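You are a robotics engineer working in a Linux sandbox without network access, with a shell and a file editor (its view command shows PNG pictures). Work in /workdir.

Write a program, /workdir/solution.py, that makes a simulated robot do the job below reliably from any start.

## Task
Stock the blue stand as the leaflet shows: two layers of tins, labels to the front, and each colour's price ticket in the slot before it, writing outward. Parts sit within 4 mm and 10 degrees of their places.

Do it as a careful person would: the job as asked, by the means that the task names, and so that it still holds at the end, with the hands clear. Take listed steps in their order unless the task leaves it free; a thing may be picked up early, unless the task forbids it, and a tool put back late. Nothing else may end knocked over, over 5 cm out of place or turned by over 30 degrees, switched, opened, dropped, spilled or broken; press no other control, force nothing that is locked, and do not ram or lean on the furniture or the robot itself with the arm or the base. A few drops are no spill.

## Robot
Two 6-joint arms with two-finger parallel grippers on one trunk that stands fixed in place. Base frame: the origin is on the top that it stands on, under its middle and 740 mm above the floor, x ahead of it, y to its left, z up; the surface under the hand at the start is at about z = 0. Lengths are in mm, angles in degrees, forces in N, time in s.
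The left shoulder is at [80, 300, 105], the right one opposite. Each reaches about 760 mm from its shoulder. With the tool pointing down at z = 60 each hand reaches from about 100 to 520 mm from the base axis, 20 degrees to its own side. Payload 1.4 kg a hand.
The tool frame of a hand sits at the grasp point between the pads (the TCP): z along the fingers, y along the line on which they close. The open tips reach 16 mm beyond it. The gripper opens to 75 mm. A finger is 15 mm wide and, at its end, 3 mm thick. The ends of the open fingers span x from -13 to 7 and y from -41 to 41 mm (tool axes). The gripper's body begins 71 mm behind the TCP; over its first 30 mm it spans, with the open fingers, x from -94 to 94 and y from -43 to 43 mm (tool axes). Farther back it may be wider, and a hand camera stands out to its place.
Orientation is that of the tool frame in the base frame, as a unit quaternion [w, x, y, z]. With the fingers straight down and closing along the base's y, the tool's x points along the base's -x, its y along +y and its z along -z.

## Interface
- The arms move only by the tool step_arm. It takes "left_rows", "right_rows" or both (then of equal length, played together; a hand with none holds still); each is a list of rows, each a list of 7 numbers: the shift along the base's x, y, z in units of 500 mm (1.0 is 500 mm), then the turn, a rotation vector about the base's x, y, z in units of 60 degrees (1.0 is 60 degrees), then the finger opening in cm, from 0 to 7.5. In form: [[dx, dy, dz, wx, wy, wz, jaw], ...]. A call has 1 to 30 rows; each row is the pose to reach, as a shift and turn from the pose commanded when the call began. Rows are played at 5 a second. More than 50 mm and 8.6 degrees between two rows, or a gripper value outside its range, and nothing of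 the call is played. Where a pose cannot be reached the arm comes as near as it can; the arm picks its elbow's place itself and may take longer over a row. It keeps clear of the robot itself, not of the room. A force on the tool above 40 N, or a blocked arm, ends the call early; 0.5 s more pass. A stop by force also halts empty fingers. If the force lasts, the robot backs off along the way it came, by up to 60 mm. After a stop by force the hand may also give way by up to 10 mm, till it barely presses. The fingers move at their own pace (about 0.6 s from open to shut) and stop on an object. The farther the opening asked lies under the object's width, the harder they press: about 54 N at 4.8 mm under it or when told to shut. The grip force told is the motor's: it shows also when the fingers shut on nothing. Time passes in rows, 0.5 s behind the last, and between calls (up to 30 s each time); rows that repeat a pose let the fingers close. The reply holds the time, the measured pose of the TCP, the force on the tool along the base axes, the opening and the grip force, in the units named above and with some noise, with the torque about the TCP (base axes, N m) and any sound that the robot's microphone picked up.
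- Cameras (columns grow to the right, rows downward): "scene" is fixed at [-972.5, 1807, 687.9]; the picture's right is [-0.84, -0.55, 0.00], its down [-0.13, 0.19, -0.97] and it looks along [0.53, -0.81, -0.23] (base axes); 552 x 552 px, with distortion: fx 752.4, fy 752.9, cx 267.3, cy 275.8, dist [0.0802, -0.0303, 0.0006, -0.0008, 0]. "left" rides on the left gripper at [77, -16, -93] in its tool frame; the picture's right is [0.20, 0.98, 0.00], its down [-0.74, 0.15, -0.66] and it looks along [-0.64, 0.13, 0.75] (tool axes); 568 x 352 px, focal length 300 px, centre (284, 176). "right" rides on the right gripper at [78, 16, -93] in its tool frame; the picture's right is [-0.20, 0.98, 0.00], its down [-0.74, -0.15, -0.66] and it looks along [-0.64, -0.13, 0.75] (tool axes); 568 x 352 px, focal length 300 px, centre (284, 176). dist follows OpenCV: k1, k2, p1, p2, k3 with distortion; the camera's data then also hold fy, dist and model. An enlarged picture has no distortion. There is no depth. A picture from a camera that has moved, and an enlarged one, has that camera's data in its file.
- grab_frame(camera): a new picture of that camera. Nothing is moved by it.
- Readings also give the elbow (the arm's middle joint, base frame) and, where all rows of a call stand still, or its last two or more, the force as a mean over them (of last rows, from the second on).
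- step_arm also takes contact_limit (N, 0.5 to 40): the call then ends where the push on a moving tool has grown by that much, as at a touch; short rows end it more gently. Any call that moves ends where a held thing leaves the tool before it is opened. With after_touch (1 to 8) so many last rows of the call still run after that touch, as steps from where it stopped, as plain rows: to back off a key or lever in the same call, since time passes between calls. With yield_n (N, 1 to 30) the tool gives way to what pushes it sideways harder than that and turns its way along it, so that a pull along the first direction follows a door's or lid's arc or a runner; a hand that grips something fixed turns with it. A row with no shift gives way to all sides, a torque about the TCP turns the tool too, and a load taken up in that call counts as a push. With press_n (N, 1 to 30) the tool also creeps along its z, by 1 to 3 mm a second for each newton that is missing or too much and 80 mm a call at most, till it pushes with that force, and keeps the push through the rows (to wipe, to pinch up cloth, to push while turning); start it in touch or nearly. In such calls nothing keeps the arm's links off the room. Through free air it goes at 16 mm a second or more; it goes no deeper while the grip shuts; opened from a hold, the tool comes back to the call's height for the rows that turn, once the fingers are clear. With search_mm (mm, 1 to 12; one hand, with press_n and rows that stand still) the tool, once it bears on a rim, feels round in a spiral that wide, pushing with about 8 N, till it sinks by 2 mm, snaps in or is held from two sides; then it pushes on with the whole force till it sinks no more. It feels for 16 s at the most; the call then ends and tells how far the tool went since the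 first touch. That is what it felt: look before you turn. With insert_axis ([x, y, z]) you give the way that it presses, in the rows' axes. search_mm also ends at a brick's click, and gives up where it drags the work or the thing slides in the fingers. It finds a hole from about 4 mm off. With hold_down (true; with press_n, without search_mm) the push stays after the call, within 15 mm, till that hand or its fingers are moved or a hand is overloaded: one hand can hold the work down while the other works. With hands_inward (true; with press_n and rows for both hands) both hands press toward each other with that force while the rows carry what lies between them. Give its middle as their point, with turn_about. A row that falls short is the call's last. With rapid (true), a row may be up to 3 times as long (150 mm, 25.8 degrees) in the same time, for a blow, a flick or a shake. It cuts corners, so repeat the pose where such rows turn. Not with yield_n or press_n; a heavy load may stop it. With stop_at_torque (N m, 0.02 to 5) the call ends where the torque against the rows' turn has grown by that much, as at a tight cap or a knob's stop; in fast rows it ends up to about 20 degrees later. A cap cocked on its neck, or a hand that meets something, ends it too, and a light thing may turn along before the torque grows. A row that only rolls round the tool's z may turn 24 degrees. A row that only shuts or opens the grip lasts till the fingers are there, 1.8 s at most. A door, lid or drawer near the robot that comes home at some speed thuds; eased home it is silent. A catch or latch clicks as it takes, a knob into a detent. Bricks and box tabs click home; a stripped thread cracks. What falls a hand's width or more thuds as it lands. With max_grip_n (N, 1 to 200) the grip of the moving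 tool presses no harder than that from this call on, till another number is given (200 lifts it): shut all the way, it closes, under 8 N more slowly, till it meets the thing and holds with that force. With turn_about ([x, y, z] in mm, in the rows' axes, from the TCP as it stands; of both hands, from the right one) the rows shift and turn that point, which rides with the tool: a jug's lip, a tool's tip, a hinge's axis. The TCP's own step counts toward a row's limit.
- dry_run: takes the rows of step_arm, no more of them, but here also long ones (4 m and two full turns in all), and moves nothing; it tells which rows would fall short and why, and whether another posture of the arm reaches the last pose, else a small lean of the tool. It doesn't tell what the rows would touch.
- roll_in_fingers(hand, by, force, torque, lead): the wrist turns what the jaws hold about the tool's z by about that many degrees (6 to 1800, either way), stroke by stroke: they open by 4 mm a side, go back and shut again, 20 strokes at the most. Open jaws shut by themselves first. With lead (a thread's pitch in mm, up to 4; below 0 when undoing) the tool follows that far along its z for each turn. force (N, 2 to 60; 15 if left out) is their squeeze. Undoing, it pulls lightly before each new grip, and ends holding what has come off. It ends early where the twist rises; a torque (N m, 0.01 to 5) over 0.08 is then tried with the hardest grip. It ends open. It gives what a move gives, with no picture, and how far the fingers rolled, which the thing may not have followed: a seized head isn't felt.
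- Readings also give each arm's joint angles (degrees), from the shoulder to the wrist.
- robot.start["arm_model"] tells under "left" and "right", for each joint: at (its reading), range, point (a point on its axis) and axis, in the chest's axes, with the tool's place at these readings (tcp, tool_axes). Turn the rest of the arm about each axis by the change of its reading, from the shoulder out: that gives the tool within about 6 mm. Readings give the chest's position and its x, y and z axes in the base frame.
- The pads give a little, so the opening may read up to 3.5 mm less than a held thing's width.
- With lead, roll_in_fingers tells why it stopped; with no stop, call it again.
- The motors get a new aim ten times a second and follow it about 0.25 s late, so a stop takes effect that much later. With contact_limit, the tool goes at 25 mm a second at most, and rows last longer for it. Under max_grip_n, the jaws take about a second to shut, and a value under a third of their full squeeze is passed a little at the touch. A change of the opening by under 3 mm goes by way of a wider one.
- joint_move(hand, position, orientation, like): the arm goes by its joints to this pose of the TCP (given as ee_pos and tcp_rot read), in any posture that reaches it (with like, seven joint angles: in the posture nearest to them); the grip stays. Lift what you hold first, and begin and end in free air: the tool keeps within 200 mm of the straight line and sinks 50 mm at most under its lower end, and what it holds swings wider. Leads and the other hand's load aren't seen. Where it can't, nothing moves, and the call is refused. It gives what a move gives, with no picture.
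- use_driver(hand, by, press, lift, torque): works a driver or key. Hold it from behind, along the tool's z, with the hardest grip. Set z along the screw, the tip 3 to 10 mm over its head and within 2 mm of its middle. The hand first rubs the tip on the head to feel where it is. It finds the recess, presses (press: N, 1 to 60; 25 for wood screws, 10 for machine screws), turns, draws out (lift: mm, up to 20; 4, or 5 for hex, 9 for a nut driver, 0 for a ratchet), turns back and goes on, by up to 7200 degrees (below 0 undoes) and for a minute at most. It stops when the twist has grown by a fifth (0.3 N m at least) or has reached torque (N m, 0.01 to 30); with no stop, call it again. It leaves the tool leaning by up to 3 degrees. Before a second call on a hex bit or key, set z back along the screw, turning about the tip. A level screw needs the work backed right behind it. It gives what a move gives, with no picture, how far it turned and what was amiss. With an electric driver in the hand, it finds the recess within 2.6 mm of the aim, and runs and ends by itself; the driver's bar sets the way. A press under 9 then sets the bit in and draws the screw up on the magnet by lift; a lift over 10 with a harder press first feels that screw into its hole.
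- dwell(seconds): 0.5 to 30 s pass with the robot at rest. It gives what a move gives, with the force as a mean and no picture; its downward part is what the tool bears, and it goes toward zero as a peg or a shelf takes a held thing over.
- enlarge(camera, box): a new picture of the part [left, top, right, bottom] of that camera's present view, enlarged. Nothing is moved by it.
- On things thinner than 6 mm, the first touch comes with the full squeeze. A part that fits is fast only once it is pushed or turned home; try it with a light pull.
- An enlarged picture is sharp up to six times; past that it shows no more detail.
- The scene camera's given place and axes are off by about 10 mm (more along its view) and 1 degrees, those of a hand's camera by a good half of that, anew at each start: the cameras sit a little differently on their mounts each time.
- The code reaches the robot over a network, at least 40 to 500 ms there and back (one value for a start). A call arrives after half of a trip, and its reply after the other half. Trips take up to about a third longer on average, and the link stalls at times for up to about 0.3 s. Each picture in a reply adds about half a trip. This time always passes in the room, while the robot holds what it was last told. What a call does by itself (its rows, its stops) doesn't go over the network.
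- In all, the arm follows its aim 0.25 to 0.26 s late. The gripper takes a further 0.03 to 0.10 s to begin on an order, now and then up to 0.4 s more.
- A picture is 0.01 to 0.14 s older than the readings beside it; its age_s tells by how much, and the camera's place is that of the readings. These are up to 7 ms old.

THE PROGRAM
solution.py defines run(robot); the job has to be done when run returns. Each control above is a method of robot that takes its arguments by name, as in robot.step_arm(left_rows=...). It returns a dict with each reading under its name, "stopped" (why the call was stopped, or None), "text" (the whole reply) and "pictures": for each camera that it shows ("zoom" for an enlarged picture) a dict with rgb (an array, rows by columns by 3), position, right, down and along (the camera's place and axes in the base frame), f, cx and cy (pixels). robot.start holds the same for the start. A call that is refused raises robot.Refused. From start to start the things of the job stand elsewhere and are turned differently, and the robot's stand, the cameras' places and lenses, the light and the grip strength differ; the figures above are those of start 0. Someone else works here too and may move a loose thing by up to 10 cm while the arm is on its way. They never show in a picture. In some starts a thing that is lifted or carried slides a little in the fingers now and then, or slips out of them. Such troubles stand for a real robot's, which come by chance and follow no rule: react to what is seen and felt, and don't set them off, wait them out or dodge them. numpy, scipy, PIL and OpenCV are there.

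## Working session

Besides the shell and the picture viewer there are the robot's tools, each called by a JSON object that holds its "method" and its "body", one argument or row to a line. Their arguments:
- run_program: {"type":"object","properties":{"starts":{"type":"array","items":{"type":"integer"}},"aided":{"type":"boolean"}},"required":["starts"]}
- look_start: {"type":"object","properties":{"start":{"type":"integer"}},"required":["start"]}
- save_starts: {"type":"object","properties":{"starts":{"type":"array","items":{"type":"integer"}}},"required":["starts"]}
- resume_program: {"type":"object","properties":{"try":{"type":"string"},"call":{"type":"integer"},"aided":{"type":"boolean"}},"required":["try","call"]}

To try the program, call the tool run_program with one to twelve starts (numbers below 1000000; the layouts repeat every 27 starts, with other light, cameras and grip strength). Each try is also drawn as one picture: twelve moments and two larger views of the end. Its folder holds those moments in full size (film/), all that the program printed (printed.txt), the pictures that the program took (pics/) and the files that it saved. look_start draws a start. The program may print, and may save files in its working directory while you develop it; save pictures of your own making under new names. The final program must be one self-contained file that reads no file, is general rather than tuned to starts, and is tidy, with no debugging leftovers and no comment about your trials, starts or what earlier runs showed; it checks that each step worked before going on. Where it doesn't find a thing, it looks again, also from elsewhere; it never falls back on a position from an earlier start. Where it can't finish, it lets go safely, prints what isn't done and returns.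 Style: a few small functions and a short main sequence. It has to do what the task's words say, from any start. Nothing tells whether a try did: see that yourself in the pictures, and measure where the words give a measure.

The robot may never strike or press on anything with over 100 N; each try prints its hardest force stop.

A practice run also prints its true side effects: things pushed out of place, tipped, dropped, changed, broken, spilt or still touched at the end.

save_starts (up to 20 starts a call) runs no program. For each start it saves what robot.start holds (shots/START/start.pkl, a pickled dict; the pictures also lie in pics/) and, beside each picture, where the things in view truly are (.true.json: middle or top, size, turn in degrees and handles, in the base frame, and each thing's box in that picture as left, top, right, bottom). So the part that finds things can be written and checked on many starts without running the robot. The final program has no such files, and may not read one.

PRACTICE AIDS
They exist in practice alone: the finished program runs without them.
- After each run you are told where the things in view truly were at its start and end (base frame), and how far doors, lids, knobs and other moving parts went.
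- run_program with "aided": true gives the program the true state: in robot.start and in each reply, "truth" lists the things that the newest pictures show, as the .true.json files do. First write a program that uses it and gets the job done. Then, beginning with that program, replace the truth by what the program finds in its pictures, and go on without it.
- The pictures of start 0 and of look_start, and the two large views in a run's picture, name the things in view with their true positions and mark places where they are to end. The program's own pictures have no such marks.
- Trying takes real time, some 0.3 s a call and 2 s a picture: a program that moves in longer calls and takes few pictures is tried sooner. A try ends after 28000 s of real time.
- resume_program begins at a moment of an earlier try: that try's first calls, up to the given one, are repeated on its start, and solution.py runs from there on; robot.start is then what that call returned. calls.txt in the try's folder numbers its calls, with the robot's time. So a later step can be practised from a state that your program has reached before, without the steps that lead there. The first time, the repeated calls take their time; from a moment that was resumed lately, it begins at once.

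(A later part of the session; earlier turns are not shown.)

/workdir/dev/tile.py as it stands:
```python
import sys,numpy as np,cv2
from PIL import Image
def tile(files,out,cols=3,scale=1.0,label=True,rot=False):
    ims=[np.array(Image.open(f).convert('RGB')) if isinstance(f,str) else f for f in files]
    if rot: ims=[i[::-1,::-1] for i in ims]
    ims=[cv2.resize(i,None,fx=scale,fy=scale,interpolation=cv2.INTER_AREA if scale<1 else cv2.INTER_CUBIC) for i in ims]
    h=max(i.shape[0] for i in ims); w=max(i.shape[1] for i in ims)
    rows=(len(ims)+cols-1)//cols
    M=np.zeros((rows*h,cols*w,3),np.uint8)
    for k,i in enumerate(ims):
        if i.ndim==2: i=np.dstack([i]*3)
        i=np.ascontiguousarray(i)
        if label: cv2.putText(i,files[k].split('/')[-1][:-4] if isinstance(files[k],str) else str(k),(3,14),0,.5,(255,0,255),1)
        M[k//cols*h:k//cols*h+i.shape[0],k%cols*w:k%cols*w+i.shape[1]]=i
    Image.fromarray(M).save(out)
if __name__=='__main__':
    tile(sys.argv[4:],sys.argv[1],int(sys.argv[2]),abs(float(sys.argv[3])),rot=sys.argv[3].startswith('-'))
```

{"method": "run_program", "body": {
  "starts": [0,2,3,6,9,14,16,18,21,24,25,34],
  "aided": true
}}

```text
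start 0: the program ran to its end; ended at 192 s after 87 calls; force stops 0; side effects: none; picture: runs/009_start0/film.png
truly, at the start (base frame, mm): sardine tin middle [209.0, -417.0, 48.0], turned -124.0 degrees; sardine tin middle [226.0, 406.0, 48.0], turned -68.0 degrees; sardine tin middle [359.0, -499.0, 48.0], turned -111.0 degrees; sardine tin middle [368.0, 318.0, 48.0], turned -32.0 degrees; price ticket middle [156.0, -61.0, 29.0], turned -72.0 degrees; chili sardine tin middle [285.0, -374.0, 48.0], turned -112.0 degrees; chili sardine tin middle [210.0, -334.0, 48.0], turned -117.0 degrees; chili sardine tin middle [285.0, -458.0, 48.0], turned -20.0 degrees; chili sardine tin middle [220.0, 241.0, 48.0], turned -45.0 degrees; price ticket middle [94.0, 128.0, 29.0], turned -72.0 degrees; corned beef tin middle [368.0, 235.0, 48.0], turned -151.0 degrees; corned beef tin middle [293.0, 279.0, 48.0], turned -100.0 degrees; corned beef tin middle [375.0, 400.0, 48.0], turned -86.0 degrees; price ticket middle [188.0, -156.0, 29.0], turned -72.0 degrees; meat loaf tin middle [357.0, -331.0, 48.0], turned -56.0 degrees; meat loaf tin middle [299.0, 362.0, 48.0], turned -107.0 degrees
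truly, at the end (base frame, mm): sardine tin middle [209.0, -417.0, 48.0], turned -124.0 degrees; sardine tin middle [226.0, 406.0, 48.0], turned -68.0 degrees; sardine tin middle [359.0, -499.0, 48.0], turned -111.0 degrees; sardine tin middle [368.0, 318.0, 48.0], turned -32.0 degrees; price ticket middle [156.0, -61.0, 29.0], turned -72.0 degrees; chili sardine tin middle [285.0, -374.0, 48.0], turned -112.0 degrees; chili sardine tin middle [210.0, -334.0, 48.0], turned -117.0 degrees; chili sardine tin middle [285.0, -458.0, 48.0], turned -20.0 degrees; chili sardine tin middle [220.0, 241.0, 48.0], turned -45.0 degrees; price ticket middle [94.0, 128.0, 29.0], turned -72.0 degrees; corned beef tin middle [368.0, 235.0, 48.0], turned -151.0 degrees; corned beef tin middle [293.0, 279.0, 48.0], turned -100.0 degrees; corned beef tin middle [375.0, 400.0, 48.0], turned -86.0 degrees; price ticket middle [188.0, -156.0, 29.0], turned -72.0 degrees; meat loaf tin middle [357.0, -331.0, 48.0], turned -56.0 degrees; meat loaf tin middle [299.0, 362.0, 48.0], turned -107.0 degrees

start 2: the program ran to its end; ended at 218 s after 89 calls; force stops 0; side effects: none; picture: runs/009_start2/film.png
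truly, at the start (base frame, mm): sardine tin middle [213.0, -512.0, 48.0], turned -129.0 degrees; sardine tin middle [240.0, 303.0, 48.0], turned -70.0 degrees; sardine tin middle [355.0, -607.0, 48.0], turned -116.0 degrees; sardine tin middle [380.0, 211.0, 48.0], turned -33.0 degrees; price ticket middle [168.0, -204.0, 29.0], turned -99.0 degrees; chili sardine tin middle [292.0, -476.0, 48.0], turned -117.0 degrees; chili sardine tin middle [221.0, -429.0, 48.0], turned -122.0 degrees; chili sardine tin middle [285.0, -559.0, 48.0], turned -25.0 degrees; chili sardine tin middle [228.0, 138.0, 48.0], turned -47.0 degrees; price ticket middle [201.0, -8.0, 29.0], turned -99.0 degrees; corned beef tin middle [377.0, 127.0, 48.0], turned -153.0 degrees; corned beef tin middle [207.0, -594.0, 48.0], turned -115.0 degrees; corned beef tin middle [303.0, 174.0, 48.0], turned -102.0 degrees; corned beef tin middle [388.0, 293.0, 48.0], turned -88.0 degrees; price ticket middle [152.0, -303.0, 29.0], turned -99.0 degrees; meat loaf tin middle [368.0, -439.0, 48.0], turned -61.0 degrees
truly, at the end (base frame, mm): sardine tin middle [213.0, -512.0, 48.0], turned -129.0 degrees; sardine tin middle [240.0, 303.0, 48.0], turned -70.0 degrees; sardine tin middle [355.0, -607.0, 48.0], turned -116.0 degrees; sardine tin middle [380.0, 211.0, 48.0], turned -33.0 degrees; price ticket middle [168.0, -204.0, 29.0], turned -99.0 degrees; chili sardine tin middle [292.0, -476.0, 48.0], turned -117.0 degrees; chili sardine tin middle [221.0, -429.0, 48.0], turned -122.0 degrees; chili sardine tin middle [285.0, -559.0, 48.0], turned -25.0 degrees; chili sardine tin middle [228.0, 138.0, 48.0], turned -47.0 degrees; price ticket middle [201.0, -8.0, 29.0], turned -99.0 degrees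; corned beef tin middle [377.0, 127.0, 48.0], turned -153.0 degrees; corned beef tin middle [207.0, -594.0, 48.0], turned -115.0 degrees; corned beef tin middle [303.0, 174.0, 48.0], turned -102.0 degrees; corned beef tin middle [388.0, 293.0, 48.0], turned -88.0 degrees; price ticket middle [152.0, -303.0, 29.0], turned -99.0 degrees; meat loaf tin middle [368.0, -439.0, 48.0], turned -61.0 degrees

start 3: the program crashed; ended at 6 s after 5 calls; force stops 0; side effects: none; picture: runs/009_start3/film.png
truly, at the start (base frame, mm): sardine tin middle [226.0, -320.0, 48.0], turned -125.0 degrees; sardine tin middle [265.0, 495.0, 48.0], turned -62.0 degrees; sardine tin middle [374.0, -404.0, 48.0], turned -112.0 degrees; sardine tin middle [416.0, 423.0, 48.0], turned -25.0 degrees; price ticket middle [131.0, -1.0, 29.0], turned -107.0 degrees; chili sardine tin middle [302.0, -278.0, 48.0], turned -113.0 degrees; chili sardine tin middle [228.0, -237.0, 48.0], turned -118.0 degrees; chili sardine tin middle [301.0, -362.0, 48.0], turned -21.0 degrees; chili sardine tin middle [276.0, 330.0, 48.0], turned -39.0 degrees; price ticket middle [190.0, 190.0, 29.0], turned -107.0 degrees; corned beef tin middle [424.0, 340.0, 48.0], turned -145.0 degrees; corned beef tin middle [226.0, -402.0, 48.0], turned -111.0 degrees; corned beef tin middle [345.0, 376.0, 48.0], turned -94.0 degrees; corned beef tin middle [413.0, 505.0, 48.0], turned -80.0 degrees; price ticket middle [102.0, -96.0, 29.0], turned -107.0 degrees; meat loaf tin middle [376.0, -236.0, 48.0], turned -57.0 degrees
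truly, at the end (base frame, mm): sardine tin middle [226.0, -320.0, 48.0], turned -125.0 degrees; sardine tin middle [265.0, 495.0, 48.0], turned -62.0 degrees; sardine tin middle [374.0, -404.0, 48.0], turned -112.0 degrees; sardine tin middle [416.0, 423.0, 48.0], turned -25.0 degrees; price ticket middle [131.0, -1.0, 29.0], turned -107.0 degrees; chili sardine tin middle [302.0, -278.0, 48.0], turned -113.0 degrees; chili sardine tin middle [228.0, -237.0, 48.0], turned -118.0 degrees; chili sardine tin middle [301.0, -362.0, 48.0], turned -21.0 degrees; chili sardine tin middle [276.0, 330.0, 48.0], turned -39.0 degrees; corned beef tin middle [424.0, 340.0, 48.0], turned -145.0 degrees; corned beef tin middle [226.0, -402.0, 48.0], turned -111.0 degrees; corned beef tin middle [345.0, 376.0, 48.0], turned -94.0 degrees; corned beef tin middle [413.0, 505.0, 48.0], turned -80.0 degrees; price ticket middle [102.0, -96.0, 29.0], turned -107.0 degrees; meat loaf tin middle [376.0, -236.0, 48.0], turned -57.0 degrees; meat loaf tin middle [342.0, 459.0, 48.0], turned -101.0 degrees
Traceback (most recent call last):
  File "solution.py", line 169, in run
    a.move([[a.q[0], -25 * DEG, 85 * DEG, 80 * DEG, 0, 0]]); a.move([[0, -25 * DEG, 85 * DEG, 80 * DEG, 0, 0]])
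    ~~~~~~^^^^^^^^^^^^^^^^^^^^^^^^^^^^^^^^^^^^^^^^^^^^^^^^^
  File "solution.py", line 133, in move
    o = s.robot.step_arm(**{s.name + '_rows': rows.tolist()}); s.take(o); s.aim = P[-1]
Refused: row 1 steps farther than a row can; nothing moved

start 6: the program ran to its end; ended at 193 s after 86 calls; force stops 0; side effects: none; picture: runs/009_start6/film.png
truly, at the start (base frame, mm): sardine tin middle [190.0, -523.0, 48.0], turned -124.0 degrees; sardine tin middle [186.0, 314.0, 48.0], turned -63.0 degrees; sardine tin middle [340.0, -603.0, 48.0], turned -110.0 degrees; sardine tin middle [334.0, 238.0, 48.0], turned -27.0 degrees; price ticket middle [151.0, -230.0, 29.0], turned -91.0 degrees; chili sardine tin middle [265.0, -479.0, 48.0], turned -111.0 degrees; chili sardine tin middle [189.0, -439.0, 48.0], turned -116.0 degrees; chili sardine tin middle [266.0, -563.0, 48.0], turned -19.0 degrees; chili sardine tin middle [192.0, 149.0, 48.0], turned -41.0 degrees; price ticket middle [155.0, -30.0, 29.0], turned -91.0 degrees; corned beef tin middle [341.0, 154.0, 48.0], turned -146.0 degrees; corned beef tin middle [191.0, -605.0, 48.0], turned -109.0 degrees; corned beef tin middle [263.0, 192.0, 48.0], turned -95.0 degrees; corned beef tin middle [334.0, 320.0, 48.0], turned -82.0 degrees; meat loaf tin middle [337.0, -435.0, 48.0], turned -56.0 degrees; meat loaf tin middle [262.0, 276.0, 48.0], turned -102.0 degrees
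truly, at the end (base frame, mm): sardine tin middle [190.0, -523.0, 48.0], turned -124.0 degrees; sardine tin middle [186.0, 314.0, 48.0], turned -63.0 degrees; sardine tin middle [340.0, -603.0, 48.0], turned -110.0 degrees; sardine tin middle [334.0, 238.0, 48.0], turned -27.0 degrees; price ticket middle [151.0, -230.0, 29.0], turned -91.0 degrees; chili sardine tin middle [265.0, -479.0, 48.0], turned -111.0 degrees; chili sardine tin middle [189.0, -439.0, 48.0], turned -116.0 degrees; chili sardine tin middle [266.0, -563.0, 48.0], turned -19.0 degrees; chili sardine tin middle [192.0, 149.0, 48.0], turned -41.0 degrees; price ticket middle [155.0, -30.0, 29.0], turned -91.0 degrees; corned beef tin middle [341.0, 154.0, 48.0], turned -146.0 degrees; corned beef tin middle [191.0, -605.0, 48.0], turned -109.0 degrees; corned beef tin middle [263.0, 192.0, 48.0], turned -95.0 degrees; corned beef tin middle [334.0, 320.0, 48.0], turned -82.0 degrees; price ticket middle [150.0, -329.0, 29.0], turned -91.0 degrees; meat loaf tin middle [337.0, -435.0, 48.0], turned -56.0 degrees

start 9: the program ran to its end; ended at 195 s after 89 calls; force stops 0; side effects: none; picture: runs/009_start9/film.png
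truly, at the start (base frame, mm): sardine tin middle [265.0, -522.0, 48.0], turned -121.0 degrees; sardine tin middle [297.0, 314.0, 48.0], turned -78.0 degrees; sardine tin middle [419.0, -594.0, 48.0], turned -107.0 degrees; sardine tin middle [422.0, 203.0, 48.0], turned -41.0 degrees; price ticket middle [150.0, -236.0, 29.0], turned -90.0 degrees; chili sardine tin middle [338.0, -475.0, 48.0], turned -109.0 degrees; chili sardine tin middle [260.0, -439.0, 48.0], turned -113.0 degrees; chili sardine tin middle [343.0, -558.0, 48.0], turned -17.0 degrees; chili sardine tin middle [262.0, 152.0, 48.0], turned -55.0 degrees; price ticket middle [149.0, -37.0, 29.0], turned -90.0 degrees; corned beef tin middle [408.0, 121.0, 48.0], turned -161.0 degrees; corned beef tin middle [271.0, -604.0, 48.0], turned -106.0 degrees; corned beef tin middle [342.0, 177.0, 48.0], turned -109.0 degrees; corned beef tin middle [442.0, 283.0, 48.0], turned -96.0 degrees; price ticket middle [150.0, -336.0, 29.0], turned -90.0 degrees; meat loaf tin middle [407.0, -427.0, 48.0], turned -53.0 degrees
truly, at the end (base frame, mm): sardine tin middle [265.0, -522.0, 48.0], turned -121.0 degrees; sardine tin middle [297.0, 314.0, 48.0], turned -78.0 degrees; sardine tin middle [419.0, -594.0, 48.0], turned -107.0 degrees; sardine tin middle [422.0, 203.0, 48.0], turned -41.0 degrees; price ticket middle [150.0, -236.0, 29.0], turned -90.0 degrees; chili sardine tin middle [338.0, -475.0, 48.0], turned -109.0 degrees; chili sardine tin middle [260.0, -439.0, 48.0], turned -113.0 degrees; chili sardine tin middle [343.0, -558.0, 48.0], turned -17.0 degrees; chili sardine tin middle [262.0, 152.0, 48.0], turned -55.0 degrees; price ticket middle [149.0, -37.0, 29.0], turned -90.0 degrees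; corned beef tin middle [408.0, 121.0, 48.0], turned -161.0 degrees; corned beef tin middle [271.0, -604.0, 48.0], turned -106.0 degrees; corned beef tin middle [342.0, 177.0, 48.0], turned -109.0 degrees; corned beef tin middle [442.0, 283.0, 48.0], turned -96.0 degrees; price ticket middle [150.0, -336.0, 29.0], turned -90.0 degrees; meat loaf tin middle [407.0, -427.0, 48.0], turned -53.0 degrees

start 14: the program ran to its end; ended at 191 s after 87 calls; force stops 0; side effects: none; picture: runs/009_start14/film.png
truly, at the start (base frame, mm): sardine tin middle [186.0, -405.0, 48.0], turned -132.0 degrees; sardine tin middle [343.0, 399.0, 48.0], turned -68.0 degrees; sardine tin middle [324.0, -505.0, 48.0], turned -118.0 degrees; sardine tin middle [486.0, 312.0, 48.0], turned -31.0 degrees; price ticket middle [175.0, -107.0, 29.0], turned -93.0 degrees; chili sardine tin middle [266.0, -372.0, 48.0], turned -119.0 degrees; chili sardine tin middle [197.0, -322.0, 48.0], turned -124.0 degrees; chili sardine tin middle [255.0, -455.0, 48.0], turned -27.0 degrees; chili sardine tin middle [337.0, 233.0, 48.0], turned -45.0 degrees; price ticket middle [186.0, 92.0, 29.0], turned -93.0 degrees; corned beef tin middle [486.0, 228.0, 48.0], turned -151.0 degrees; corned beef tin middle [411.0, 272.0, 48.0], turned -99.0 degrees; corned beef tin middle [491.0, 394.0, 48.0], turned -86.0 degrees; price ticket middle [170.0, -207.0, 29.0], turned -93.0 degrees; meat loaf tin middle [343.0, -338.0, 48.0], turned -63.0 degrees; meat loaf tin middle [416.0, 355.0, 48.0], turned -107.0 degrees
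truly, at the end (base frame, mm): sardine tin middle [186.0, -405.0, 48.0], turned -132.0 degrees; sardine tin middle [343.0, 399.0, 48.0], turned -68.0 degrees; sardine tin middle [324.0, -505.0, 48.0], turned -118.0 degrees; sardine tin middle [486.0, 312.0, 48.0], turned -31.0 degrees; price ticket middle [175.0, -107.0, 29.0], turned -93.0 degrees; chili sardine tin middle [266.0, -372.0, 48.0], turned -119.0 degrees; chili sardine tin middle [197.0, -322.0, 48.0], turned -124.0 degrees; chili sardine tin middle [255.0, -455.0, 48.0], turned -27.0 degrees; chili sardine tin middle [337.0, 233.0, 48.0], turned -45.0 degrees; price ticket middle [186.0, 92.0, 29.0], turned -93.0 degrees; corned beef tin middle [486.0, 228.0, 48.0], turned -151.0 degrees; corned beef tin middle [176.0, -486.0, 48.0], turned -117.0 degrees; corned beef tin middle [411.0, 272.0, 48.0], turned -99.0 degrees; corned beef tin middle [491.0, 394.0, 48.0], turned -86.0 degrees; price ticket middle [170.0, -207.0, 29.0], turned -93.0 degrees; meat loaf tin middle [343.0, -338.0, 48.0], turned -63.0 degrees

start 16: the program ran to its end; ended at 195 s after 87 calls; force stops 0; side effects: none; picture: runs/009_start16/film.png
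truly, at the start (base frame, mm): sardine tin middle [265.0, -521.0, 48.0], turned -119.0 degrees; sardine tin middle [218.0, 293.0, 48.0], turned -57.0 degrees; sardine tin middle [421.0, -590.0, 48.0], turned -106.0 degrees; sardine tin middle [374.0, 234.0, 48.0], turned -21.0 degrees; price ticket middle [165.0, -211.0, 29.0], turned -95.0 degrees; chili sardine tin middle [337.0, -472.0, 48.0], turned -107.0 degrees; chili sardine tin middle [259.0, -439.0, 48.0], turned -112.0 degrees; chili sardine tin middle [344.0, -556.0, 48.0], turned -15.0 degrees; chili sardine tin middle [243.0, 129.0, 48.0], turned -34.0 degrees; price ticket middle [181.0, -12.0, 29.0], turned -95.0 degrees; corned beef tin middle [390.0, 152.0, 48.0], turned -140.0 degrees; corned beef tin middle [273.0, -603.0, 48.0], turned -105.0 degrees; corned beef tin middle [308.0, 181.0, 48.0], turned -89.0 degrees; corned beef tin middle [365.0, 315.0, 48.0], turned -75.0 degrees; price ticket middle [156.0, -310.0, 29.0], turned -95.0 degrees; meat loaf tin middle [406.0, -423.0, 48.0], turned -51.0 degrees
truly, at the end (base frame, mm): sardine tin middle [218.0, 293.0, 48.0], turned -57.0 degrees; sardine tin middle [421.0, -590.0, 48.0], turned -106.0 degrees; sardine tin middle [374.0, 234.0, 48.0], turned -21.0 degrees; price ticket middle [165.0, -211.0, 29.0], turned -95.0 degrees; chili sardine tin middle [259.0, -439.0, 48.0], turned -112.0 degrees; chili sardine tin middle [344.0, -556.0, 48.0], turned -15.0 degrees; chili sardine tin middle [243.0, 129.0, 48.0], turned -34.0 degrees; price ticket middle [181.0, -12.0, 29.0], turned -95.0 degrees; corned beef tin middle [390.0, 152.0, 48.0], turned -140.0 degrees; corned beef tin middle [273.0, -603.0, 48.0], turned -105.0 degrees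; corned beef tin middle [308.0, 181.0, 48.0], turned -89.0 degrees; corned beef tin middle [365.0, 315.0, 48.0], turned -75.0 degrees; price ticket middle [156.0, -310.0, 29.0], turned -95.0 degrees; meat loaf tin middle [406.0, -423.0, 48.0], turned -51.0 degrees; meat loaf tin middle [298.0, 263.0, 48.0], turned -96.0 degrees; meat loaf tin middle [230.0, 212.0, 48.0], turned -66.0 degrees

start 18: the program ran to its end; ended at 196 s after 87 calls; force stops 0; side effects: none; picture: runs/009_start18/film.png
truly, at the start (base frame, mm): sardine tin middle [213.0, -471.0, 48.0], turned -125.0 degrees; sardine tin middle [344.0, 360.0, 48.0], turned -76.0 degrees; sardine tin middle [362.0, -554.0, 48.0], turned -111.0 degrees; sardine tin middle [473.0, 254.0, 48.0], turned -39.0 degrees; price ticket middle [169.0, -150.0, 29.0], turned -94.0 degrees; chili sardine tin middle [289.0, -429.0, 48.0], turned -112.0 degrees; chili sardine tin middle [214.0, -388.0, 48.0], turned -117.0 degrees; chili sardine tin middle [288.0, -513.0, 48.0], turned -20.0 degrees; chili sardine tin middle [316.0, 197.0, 48.0], turned -53.0 degrees; price ticket middle [182.0, 49.0, 29.0], turned -94.0 degrees; corned beef tin middle [462.0, 171.0, 48.0], turned -159.0 degrees; corned beef tin middle [394.0, 225.0, 48.0], turned -107.0 degrees; corned beef tin middle [490.0, 335.0, 48.0], turned -94.0 degrees; price ticket middle [162.0, -249.0, 29.0], turned -94.0 degrees; meat loaf tin middle [362.0, -386.0, 48.0], turned -57.0 degrees; meat loaf tin middle [411.0, 307.0, 48.0], turned -115.0 degrees
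truly, at the end (base frame, mm): sardine tin middle [213.0, -471.0, 48.0], turned -125.0 degrees; sardine tin middle [344.0, 360.0, 48.0], turned -76.0 degrees; sardine tin middle [362.0, -554.0, 48.0], turned -111.0 degrees; sardine tin middle [473.0, 254.0, 48.0], turned -39.0 degrees; price ticket middle [169.0, -150.0, 29.0], turned -94.0 degrees; chili sardine tin middle [289.0, -429.0, 48.0], turned -112.0 degrees; chili sardine tin middle [214.0, -388.0, 48.0], turned -117.0 degrees; chili sardine tin middle [288.0, -513.0, 48.0], turned -20.0 degrees; chili sardine tin middle [316.0, 197.0, 48.0], turned -53.0 degrees; price ticket middle [182.0, 49.0, 29.0], turned -94.0 degrees; corned beef tin middle [462.0, 171.0, 48.0], turned -159.0 degrees; corned beef tin middle [394.0, 225.0, 48.0], turned -107.0 degrees; corned beef tin middle [490.0, 335.0, 48.0], turned -94.0 degrees; price ticket middle [162.0, -249.0, 29.0], turned -94.0 degrees; meat loaf tin middle [362.0, -386.0, 48.0], turned -57.0 degrees; meat loaf tin middle [411.0, 307.0, 48.0], turned -115.0 degrees

start 21: the program ran to its end; ended at 206 s after 90 calls; force stops 0; side effects: none; picture: runs/009_start21/film.png
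truly, at the start (base frame, mm): sardine tin middle [206.0, -423.0, 48.0], turned -124.0 degrees; sardine tin middle [195.0, 388.0, 48.0], turned -58.0 degrees; sardine tin middle [356.0, -504.0, 48.0], turned -110.0 degrees; sardine tin middle [350.0, 327.0, 48.0], turned -21.0 degrees; price ticket middle [161.0, -81.0, 29.0], turned -93.0 degrees; chili sardine tin middle [282.0, -379.0, 48.0], turned -112.0 degrees; chili sardine tin middle [206.0, -340.0, 48.0], turned -116.0 degrees; chili sardine tin middle [282.0, -463.0, 48.0], turned -20.0 degrees; price ticket middle [171.0, 118.0, 29.0], turned -93.0 degrees; corned beef tin middle [365.0, 245.0, 48.0], turned -141.0 degrees; corned beef tin middle [208.0, -505.0, 48.0], turned -109.0 degrees; corned beef tin middle [284.0, 275.0, 48.0], turned -89.0 degrees; corned beef tin middle [342.0, 409.0, 48.0], turned -76.0 degrees; price ticket middle [157.0, -180.0, 29.0], turned -93.0 degrees; meat loaf tin middle [354.0, -336.0, 48.0], turned -56.0 degrees; meat loaf tin middle [274.0, 358.0, 48.0], turned -97.0 degrees
truly, at the end (base frame, mm): sardine tin middle [206.0, -423.0, 48.0], turned -124.0 degrees; sardine tin middle [195.0, 388.0, 48.0], turned -58.0 degrees; sardine tin middle [356.0, -504.0, 48.0], turned -110.0 degrees; sardine tin middle [350.0, 327.0, 48.0], turned -21.0 degrees; price ticket middle [161.0, -81.0, 29.0], turned -93.0 degrees; chili sardine tin middle [282.0, -379.0, 48.0], turned -112.0 degrees; chili sardine tin middle [206.0, -340.0, 48.0], turned -116.0 degrees; chili sardine tin middle [282.0, -463.0, 48.0], turned -20.0 degrees; price ticket middle [171.0, 118.0, 29.0], turned -93.0 degrees; corned beef tin middle [365.0, 245.0, 48.0], turned -141.0 degrees; corned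 beef tin middle [208.0, -505.0, 48.0], turned -109.0 degrees; corned beef tin middle [284.0, 275.0, 48.0], turned -89.0 degrees; corned beef tin middle [342.0, 409.0, 48.0], turned -76.0 degrees; price ticket middle [157.0, -180.0, 29.0], turned -93.0 degrees; meat loaf tin middle [354.0, -336.0, 48.0], turned -56.0 degrees; meat loaf tin middle [274.0, 358.0, 48.0], turned -97.0 degrees

start 24: the program ran to its end; ended at 195 s after 89 calls; force stops 0; side effects: none; picture: runs/009_start24/film.png
truly, at the start (base frame, mm): sardine tin middle [148.0, -507.0, 48.0], turned -126.0 degrees; sardine tin middle [211.0, 316.0, 48.0], turned -66.0 degrees; sardine tin middle [294.0, -594.0, 48.0], turned -113.0 degrees; sardine tin middle [356.0, 233.0, 48.0], turned -30.0 degrees; price ticket middle [194.0, -165.0, 29.0], turned -89.0 degrees; chili sardine tin middle [225.0, -467.0, 48.0], turned -114.0 degrees; chili sardine tin middle [151.0, -424.0, 48.0], turned -119.0 degrees; chili sardine tin middle [222.0, -550.0, 48.0], turned -22.0 degrees; chili sardine tin middle [210.0, 151.0, 48.0], turned -44.0 degrees; price ticket middle [190.0, 34.0, 29.0], turned -89.0 degrees; corned beef tin middle [359.0, 149.0, 48.0], turned -149.0 degrees; corned beef tin middle [146.0, -589.0, 48.0], turned -112.0 degrees; corned beef tin middle [283.0, 191.0, 48.0], turned -98.0 degrees; corned beef tin middle [360.0, 315.0, 48.0], turned -84.0 degrees; price ticket middle [196.0, -264.0, 29.0], turned -89.0 degrees; meat loaf tin middle [299.0, -426.0, 48.0], turned -58.0 degrees
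truly, at the end (base frame, mm): sardine tin middle [148.0, -507.0, 48.0], turned -126.0 degrees; sardine tin middle [211.0, 316.0, 48.0], turned -66.0 degrees; sardine tin middle [294.0, -594.0, 48.0], turned -113.0 degrees; sardine tin middle [356.0, 233.0, 48.0], turned -30.0 degrees; price ticket middle [194.0, -165.0, 29.0], turned -89.0 degrees; chili sardine tin middle [225.0, -467.0, 48.0], turned -114.0 degrees; chili sardine tin middle [151.0, -424.0, 48.0], turned -119.0 degrees; chili sardine tin middle [222.0, -550.0, 48.0], turned -22.0 degrees; chili sardine tin middle [210.0, 151.0, 48.0], turned -44.0 degrees; price ticket middle [190.0, 34.0, 29.0], turned -89.0 degrees; corned beef tin middle [359.0, 149.0, 48.0], turned -149.0 degrees; corned beef tin middle [146.0, -589.0, 48.0], turned -112.0 degrees; corned beef tin middle [283.0, 191.0, 48.0], turned -98.0 degrees; corned beef tin middle [360.0, 315.0, 48.0], turned -84.0 degrees; price ticket middle [196.0, -264.0, 29.0], turned -89.0 degrees; meat loaf tin middle [299.0, -426.0, 48.0], turned -58.0 degrees

start 25: the program crashed; ended at 6 s after 5 calls; force stops 0; side effects: none; picture: runs/009_start25/film.png
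truly, at the start (base frame, mm): sardine tin middle [244.0, -319.0, 48.0], turned -124.0 degrees; sardine tin middle [200.0, 494.0, 48.0], turned -58.0 degrees; sardine tin middle [393.0, -401.0, 48.0], turned -111.0 degrees; sardine tin middle [355.0, 431.0, 48.0], turned -22.0 degrees; price ticket middle [128.0, -2.0, 29.0], turned -104.0 degrees; chili sardine tin middle [320.0, -276.0, 48.0], turned -112.0 degrees; chili sardine tin middle [245.0, -236.0, 48.0], turned -117.0 degrees; chili sardine tin middle [319.0, -360.0, 48.0], turned -20.0 degrees; chili sardine tin middle [221.0, 330.0, 48.0], turned -36.0 degrees; corned beef tin middle [368.0, 348.0, 48.0], turned -142.0 degrees; corned beef tin middle [245.0, -401.0, 48.0], turned -110.0 degrees; corned beef tin middle [287.0, 380.0, 48.0], turned -90.0 degrees; corned beef tin middle [348.0, 513.0, 48.0], turned -77.0 degrees; price ticket middle [104.0, -99.0, 29.0], turned -104.0 degrees; meat loaf tin middle [392.0, -233.0, 48.0], turned -56.0 degrees; meat loaf tin middle [279.0, 463.0, 48.0], turned -98.0 degrees
truly, at the end (base frame, mm): sardine tin middle [244.0, -319.0, 48.0], turned -124.0 degrees; sardine tin middle [200.0, 494.0, 48.0], turned -58.0 degrees; sardine tin middle [393.0, -401.0, 48.0], turned -111.0 degrees; sardine tin middle [355.0, 431.0, 48.0], turned -22.0 degrees; price ticket middle [128.0, -2.0, 29.0], turned -104.0 degrees; chili sardine tin middle [320.0, -276.0, 48.0], turned -112.0 degrees; chili sardine tin middle [245.0, -236.0, 48.0], turned -117.0 degrees; chili sardine tin middle [319.0, -360.0, 48.0], turned -20.0 degrees; chili sardine tin middle [221.0, 330.0, 48.0], turned -36.0 degrees; corned beef tin middle [368.0, 348.0, 48.0], turned -142.0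 degrees; corned beef tin middle [245.0, -401.0, 48.0], turned -110.0 degrees; corned beef tin middle [287.0, 380.0, 48.0], turned -90.0 degrees; corned beef tin middle [348.0, 513.0, 48.0], turned -77.0 degrees; price ticket middle [104.0, -99.0, 29.0], turned -104.0 degrees; meat loaf tin middle [392.0, -233.0, 48.0], turned -56.0 degrees; meat loaf tin middle [279.0, 463.0, 48.0], turned -98.0 degrees
Traceback (most recent call last):
  File "solution.py", line 169, in run
    a.move([[a.q[0], -25 * DEG, 85 * DEG, 80 * DEG, 0, 0]]); a.move([[0, -25 * DEG, 85 * DEG, 80 * DEG, 0, 0]])
    ~~~~~~^^^^^^^^^^^^^^^^^^^^^^^^^^^^^^^^^^^^^^^^^^^^^^^^^
  File "solution.py", line 133, in move
    o = s.robot.step_arm(**{s.name + '_rows': rows.tolist()}); s.take(o); s.aim = P[-1]
Refused: row 1 steps farther than a row can; nothing moved

start 34: the program crashed; ended at 214 s after 90 calls; force stops 0; side effects: none; picture: runs/009_start34/film.png
truly, at the start (base frame, mm): sardine tin middle [295.0, -325.0, 48.0], turned -124.0 degrees; sardine tin middle [288.0, 519.0, 48.0], turned -67.0 degrees; sardine tin middle [445.0, -405.0, 48.0], turned -110.0 degrees; sardine tin middle [431.0, 433.0, 48.0], turned -31.0 degrees; price ticket middle [134.0, -32.0, 29.0], turned -102.0 degrees; chili sardine tin middle [370.0, -281.0, 48.0], turned -112.0 degrees; chili sardine tin middle [295.0, -242.0, 48.0], turned -116.0 degrees; chili sardine tin middle [371.0, -365.0, 48.0], turned -20.0 degrees; chili sardine tin middle [283.0, 354.0, 48.0], turned -45.0 degrees; price ticket middle [175.0, 163.0, 29.0], turned -102.0 degrees; corned beef tin middle [431.0, 349.0, 48.0], turned -150.0 degrees; corned beef tin middle [296.0, -407.0, 48.0], turned -109.0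 degrees; corned beef tin middle [356.0, 393.0, 48.0], turned -99.0 degrees; corned beef tin middle [436.0, 515.0, 48.0], turned -86.0 degrees; price ticket middle [113.0, -130.0, 29.0], turned -102.0 degrees; meat loaf tin middle [442.0, -237.0, 48.0], turned -56.0 degrees
truly, at the end (base frame, mm): sardine tin middle [295.0, -325.0, 48.0], turned -124.0 degrees; sardine tin middle [288.0, 519.0, 48.0], turned -67.0 degrees; sardine tin middle [445.0, -405.0, 48.0], turned -110.0 degrees; sardine tin middle [431.0, 433.0, 48.0], turned -31.0 degrees; price ticket middle [134.0, -32.0, 29.0], turned -102.0 degrees; chili sardine tin middle [370.0, -281.0, 48.0], turned -112.0 degrees; chili sardine tin middle [295.0, -242.0, 48.0], turned -116.0 degrees; chili sardine tin middle [371.0, -365.0, 48.0], turned -20.0 degrees; chili sardine tin middle [283.0, 354.0, 48.0], turned -45.0 degrees; price ticket middle [175.0, 163.0, 29.0], turned -102.0 degrees; corned beef tin middle [431.0, 349.0, 48.0], turned -150.0 degrees; corned beef tin middle [296.0, -407.0, 48.0], turned -109.0 degrees; corned beef tin middle [356.0, 393.0, 48.0], turned -99.0 degrees; corned beef tin middle [436.0, 515.0, 48.0], turned -86.0 degrees; price ticket middle [113.0, -130.0, 29.0], turned -102.0 degrees; meat loaf tin middle [442.0, -237.0, 48.0], turned -56.0 degrees
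STOP stopped in row 15 (right hand): the arm was blocked (forearm on something outside); the commanded pose is now the measured one
Traceback (most recent call last):
  File "solution.py", line 175, in run
    go(a, np.array([0, -25, 85, 80, 0, 0]) * DEG)
    ~~^^^^^^^^^^^^^^^^^^^^^^^^^^^^^^^^^^^^^^^^^^^
  File "solution.py", line 163, in go
    arm.move([q] if direct else [home, q])
    ~~~~~~~~^^^^^^^^^^^^^^^^^^^^^^^^^^^^^^
  File "solution.py", line 133, in move
    o = s.robot.step_arm(**{s.name + '_rows': rows.tolist()}); s.take(o); s.aim = P[-1]
Refused: row 1 steps farther than a row can; nothing moved
```

```bash
cd /workdir; ls -d runs/009*; cat runs/009*/printed.txt | head -30
```

```text
runs/009_start0
runs/009_start14
runs/009_start16
runs/009_start18
runs/009_start2
runs/009_start21
runs/009_start24
runs/009_start25
runs/009_start3
runs/009_start34
runs/009_start6
runs/009_start9
Traceback (most recent call last):
  File "solution.py", line 169, in run
    a.move([[a.q[0], -25 * DEG, 85 * DEG, 80 * DEG, 0, 0]]); a.move([[0, -25 * DEG, 85 * DEG, 80 * DEG, 0, 0]])
    ~~~~~~^^^^^^^^^^^^^^^^^^^^^^^^^^^^^^^^^^^^^^^^^^^^^^^^^
  File "solution.py", line 133, in move
    o = s.robot.step_arm(**{s.name + '_rows': rows.tolist()}); s.take(o); s.aim = P[-1]
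Refused: row 1 steps farther than a row can; nothing moved
Traceback (most recent call last):
  File "solution.py", line 169, in run
    a.move([[a.q[0], -25 * DEG, 85 * DEG, 80 * DEG, 0, 0]]); a.move([[0, -25 * DEG, 85 * DEG, 80 * DEG, 0, 0]])
    ~~~~~~^^^^^^^^^^^^^^^^^^^^^^^^^^^^^^^^^^^^^^^^^^^^^^^^^
  File "solution.py", line 133, in move
    o = s.robot.step_arm(**{s.name + '_rows': rows.tolist()}); s.take(o); s.aim = P[-1]
```

```bash
cd /workdir; ls runs/009_start3 runs/009_start3/film; cut -c1-600 runs/009_start3/calls.txt; tail -5 runs/009_start34/calls.txt | cut -c1-500
```

```text
runs/009_start3:
calls.txt
film
film.png
pics
printed.txt
solution.py

runs/009_start3/film:
00_0s.png
01_0s.png
02_0s.png
03_6s.png
04_6s.png
05_6s.png
06_6s.png
07_6s.png
08_6s.png
09_6s.png
10_6s.png
11_6s.png
1 1.8 s step_arm
2 3.3 s step_arm
3 4.4 s step_arm
4 5.7 s step_arm
85 206.7 s grab_frame
86 209.4 s step_arm
87 209.8 s grab_frame
88 213.2 s step_arm
89 213.5 s grab_frame
```

View /workdir/runs/009_start34/film.png

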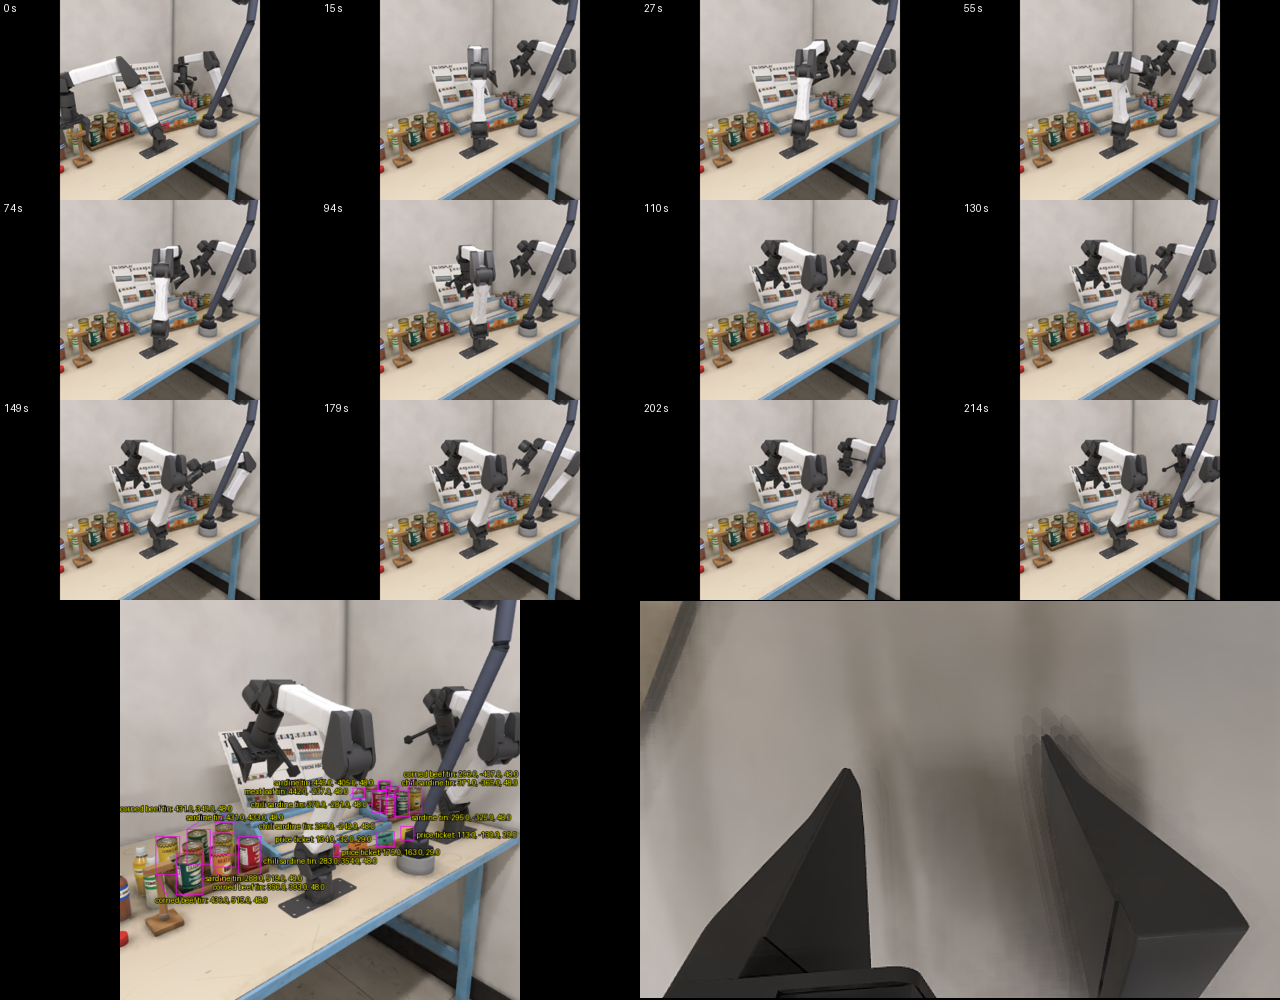

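```bash
cd /workdir; python3 dev/tile.py dev/a.png 4 -0.75 $(ls runs/009_start2/pics/*left.png | tail -18) $(ls runs/009_start2/pics/*right.png | tail -10)
```

```text
(no output)
```

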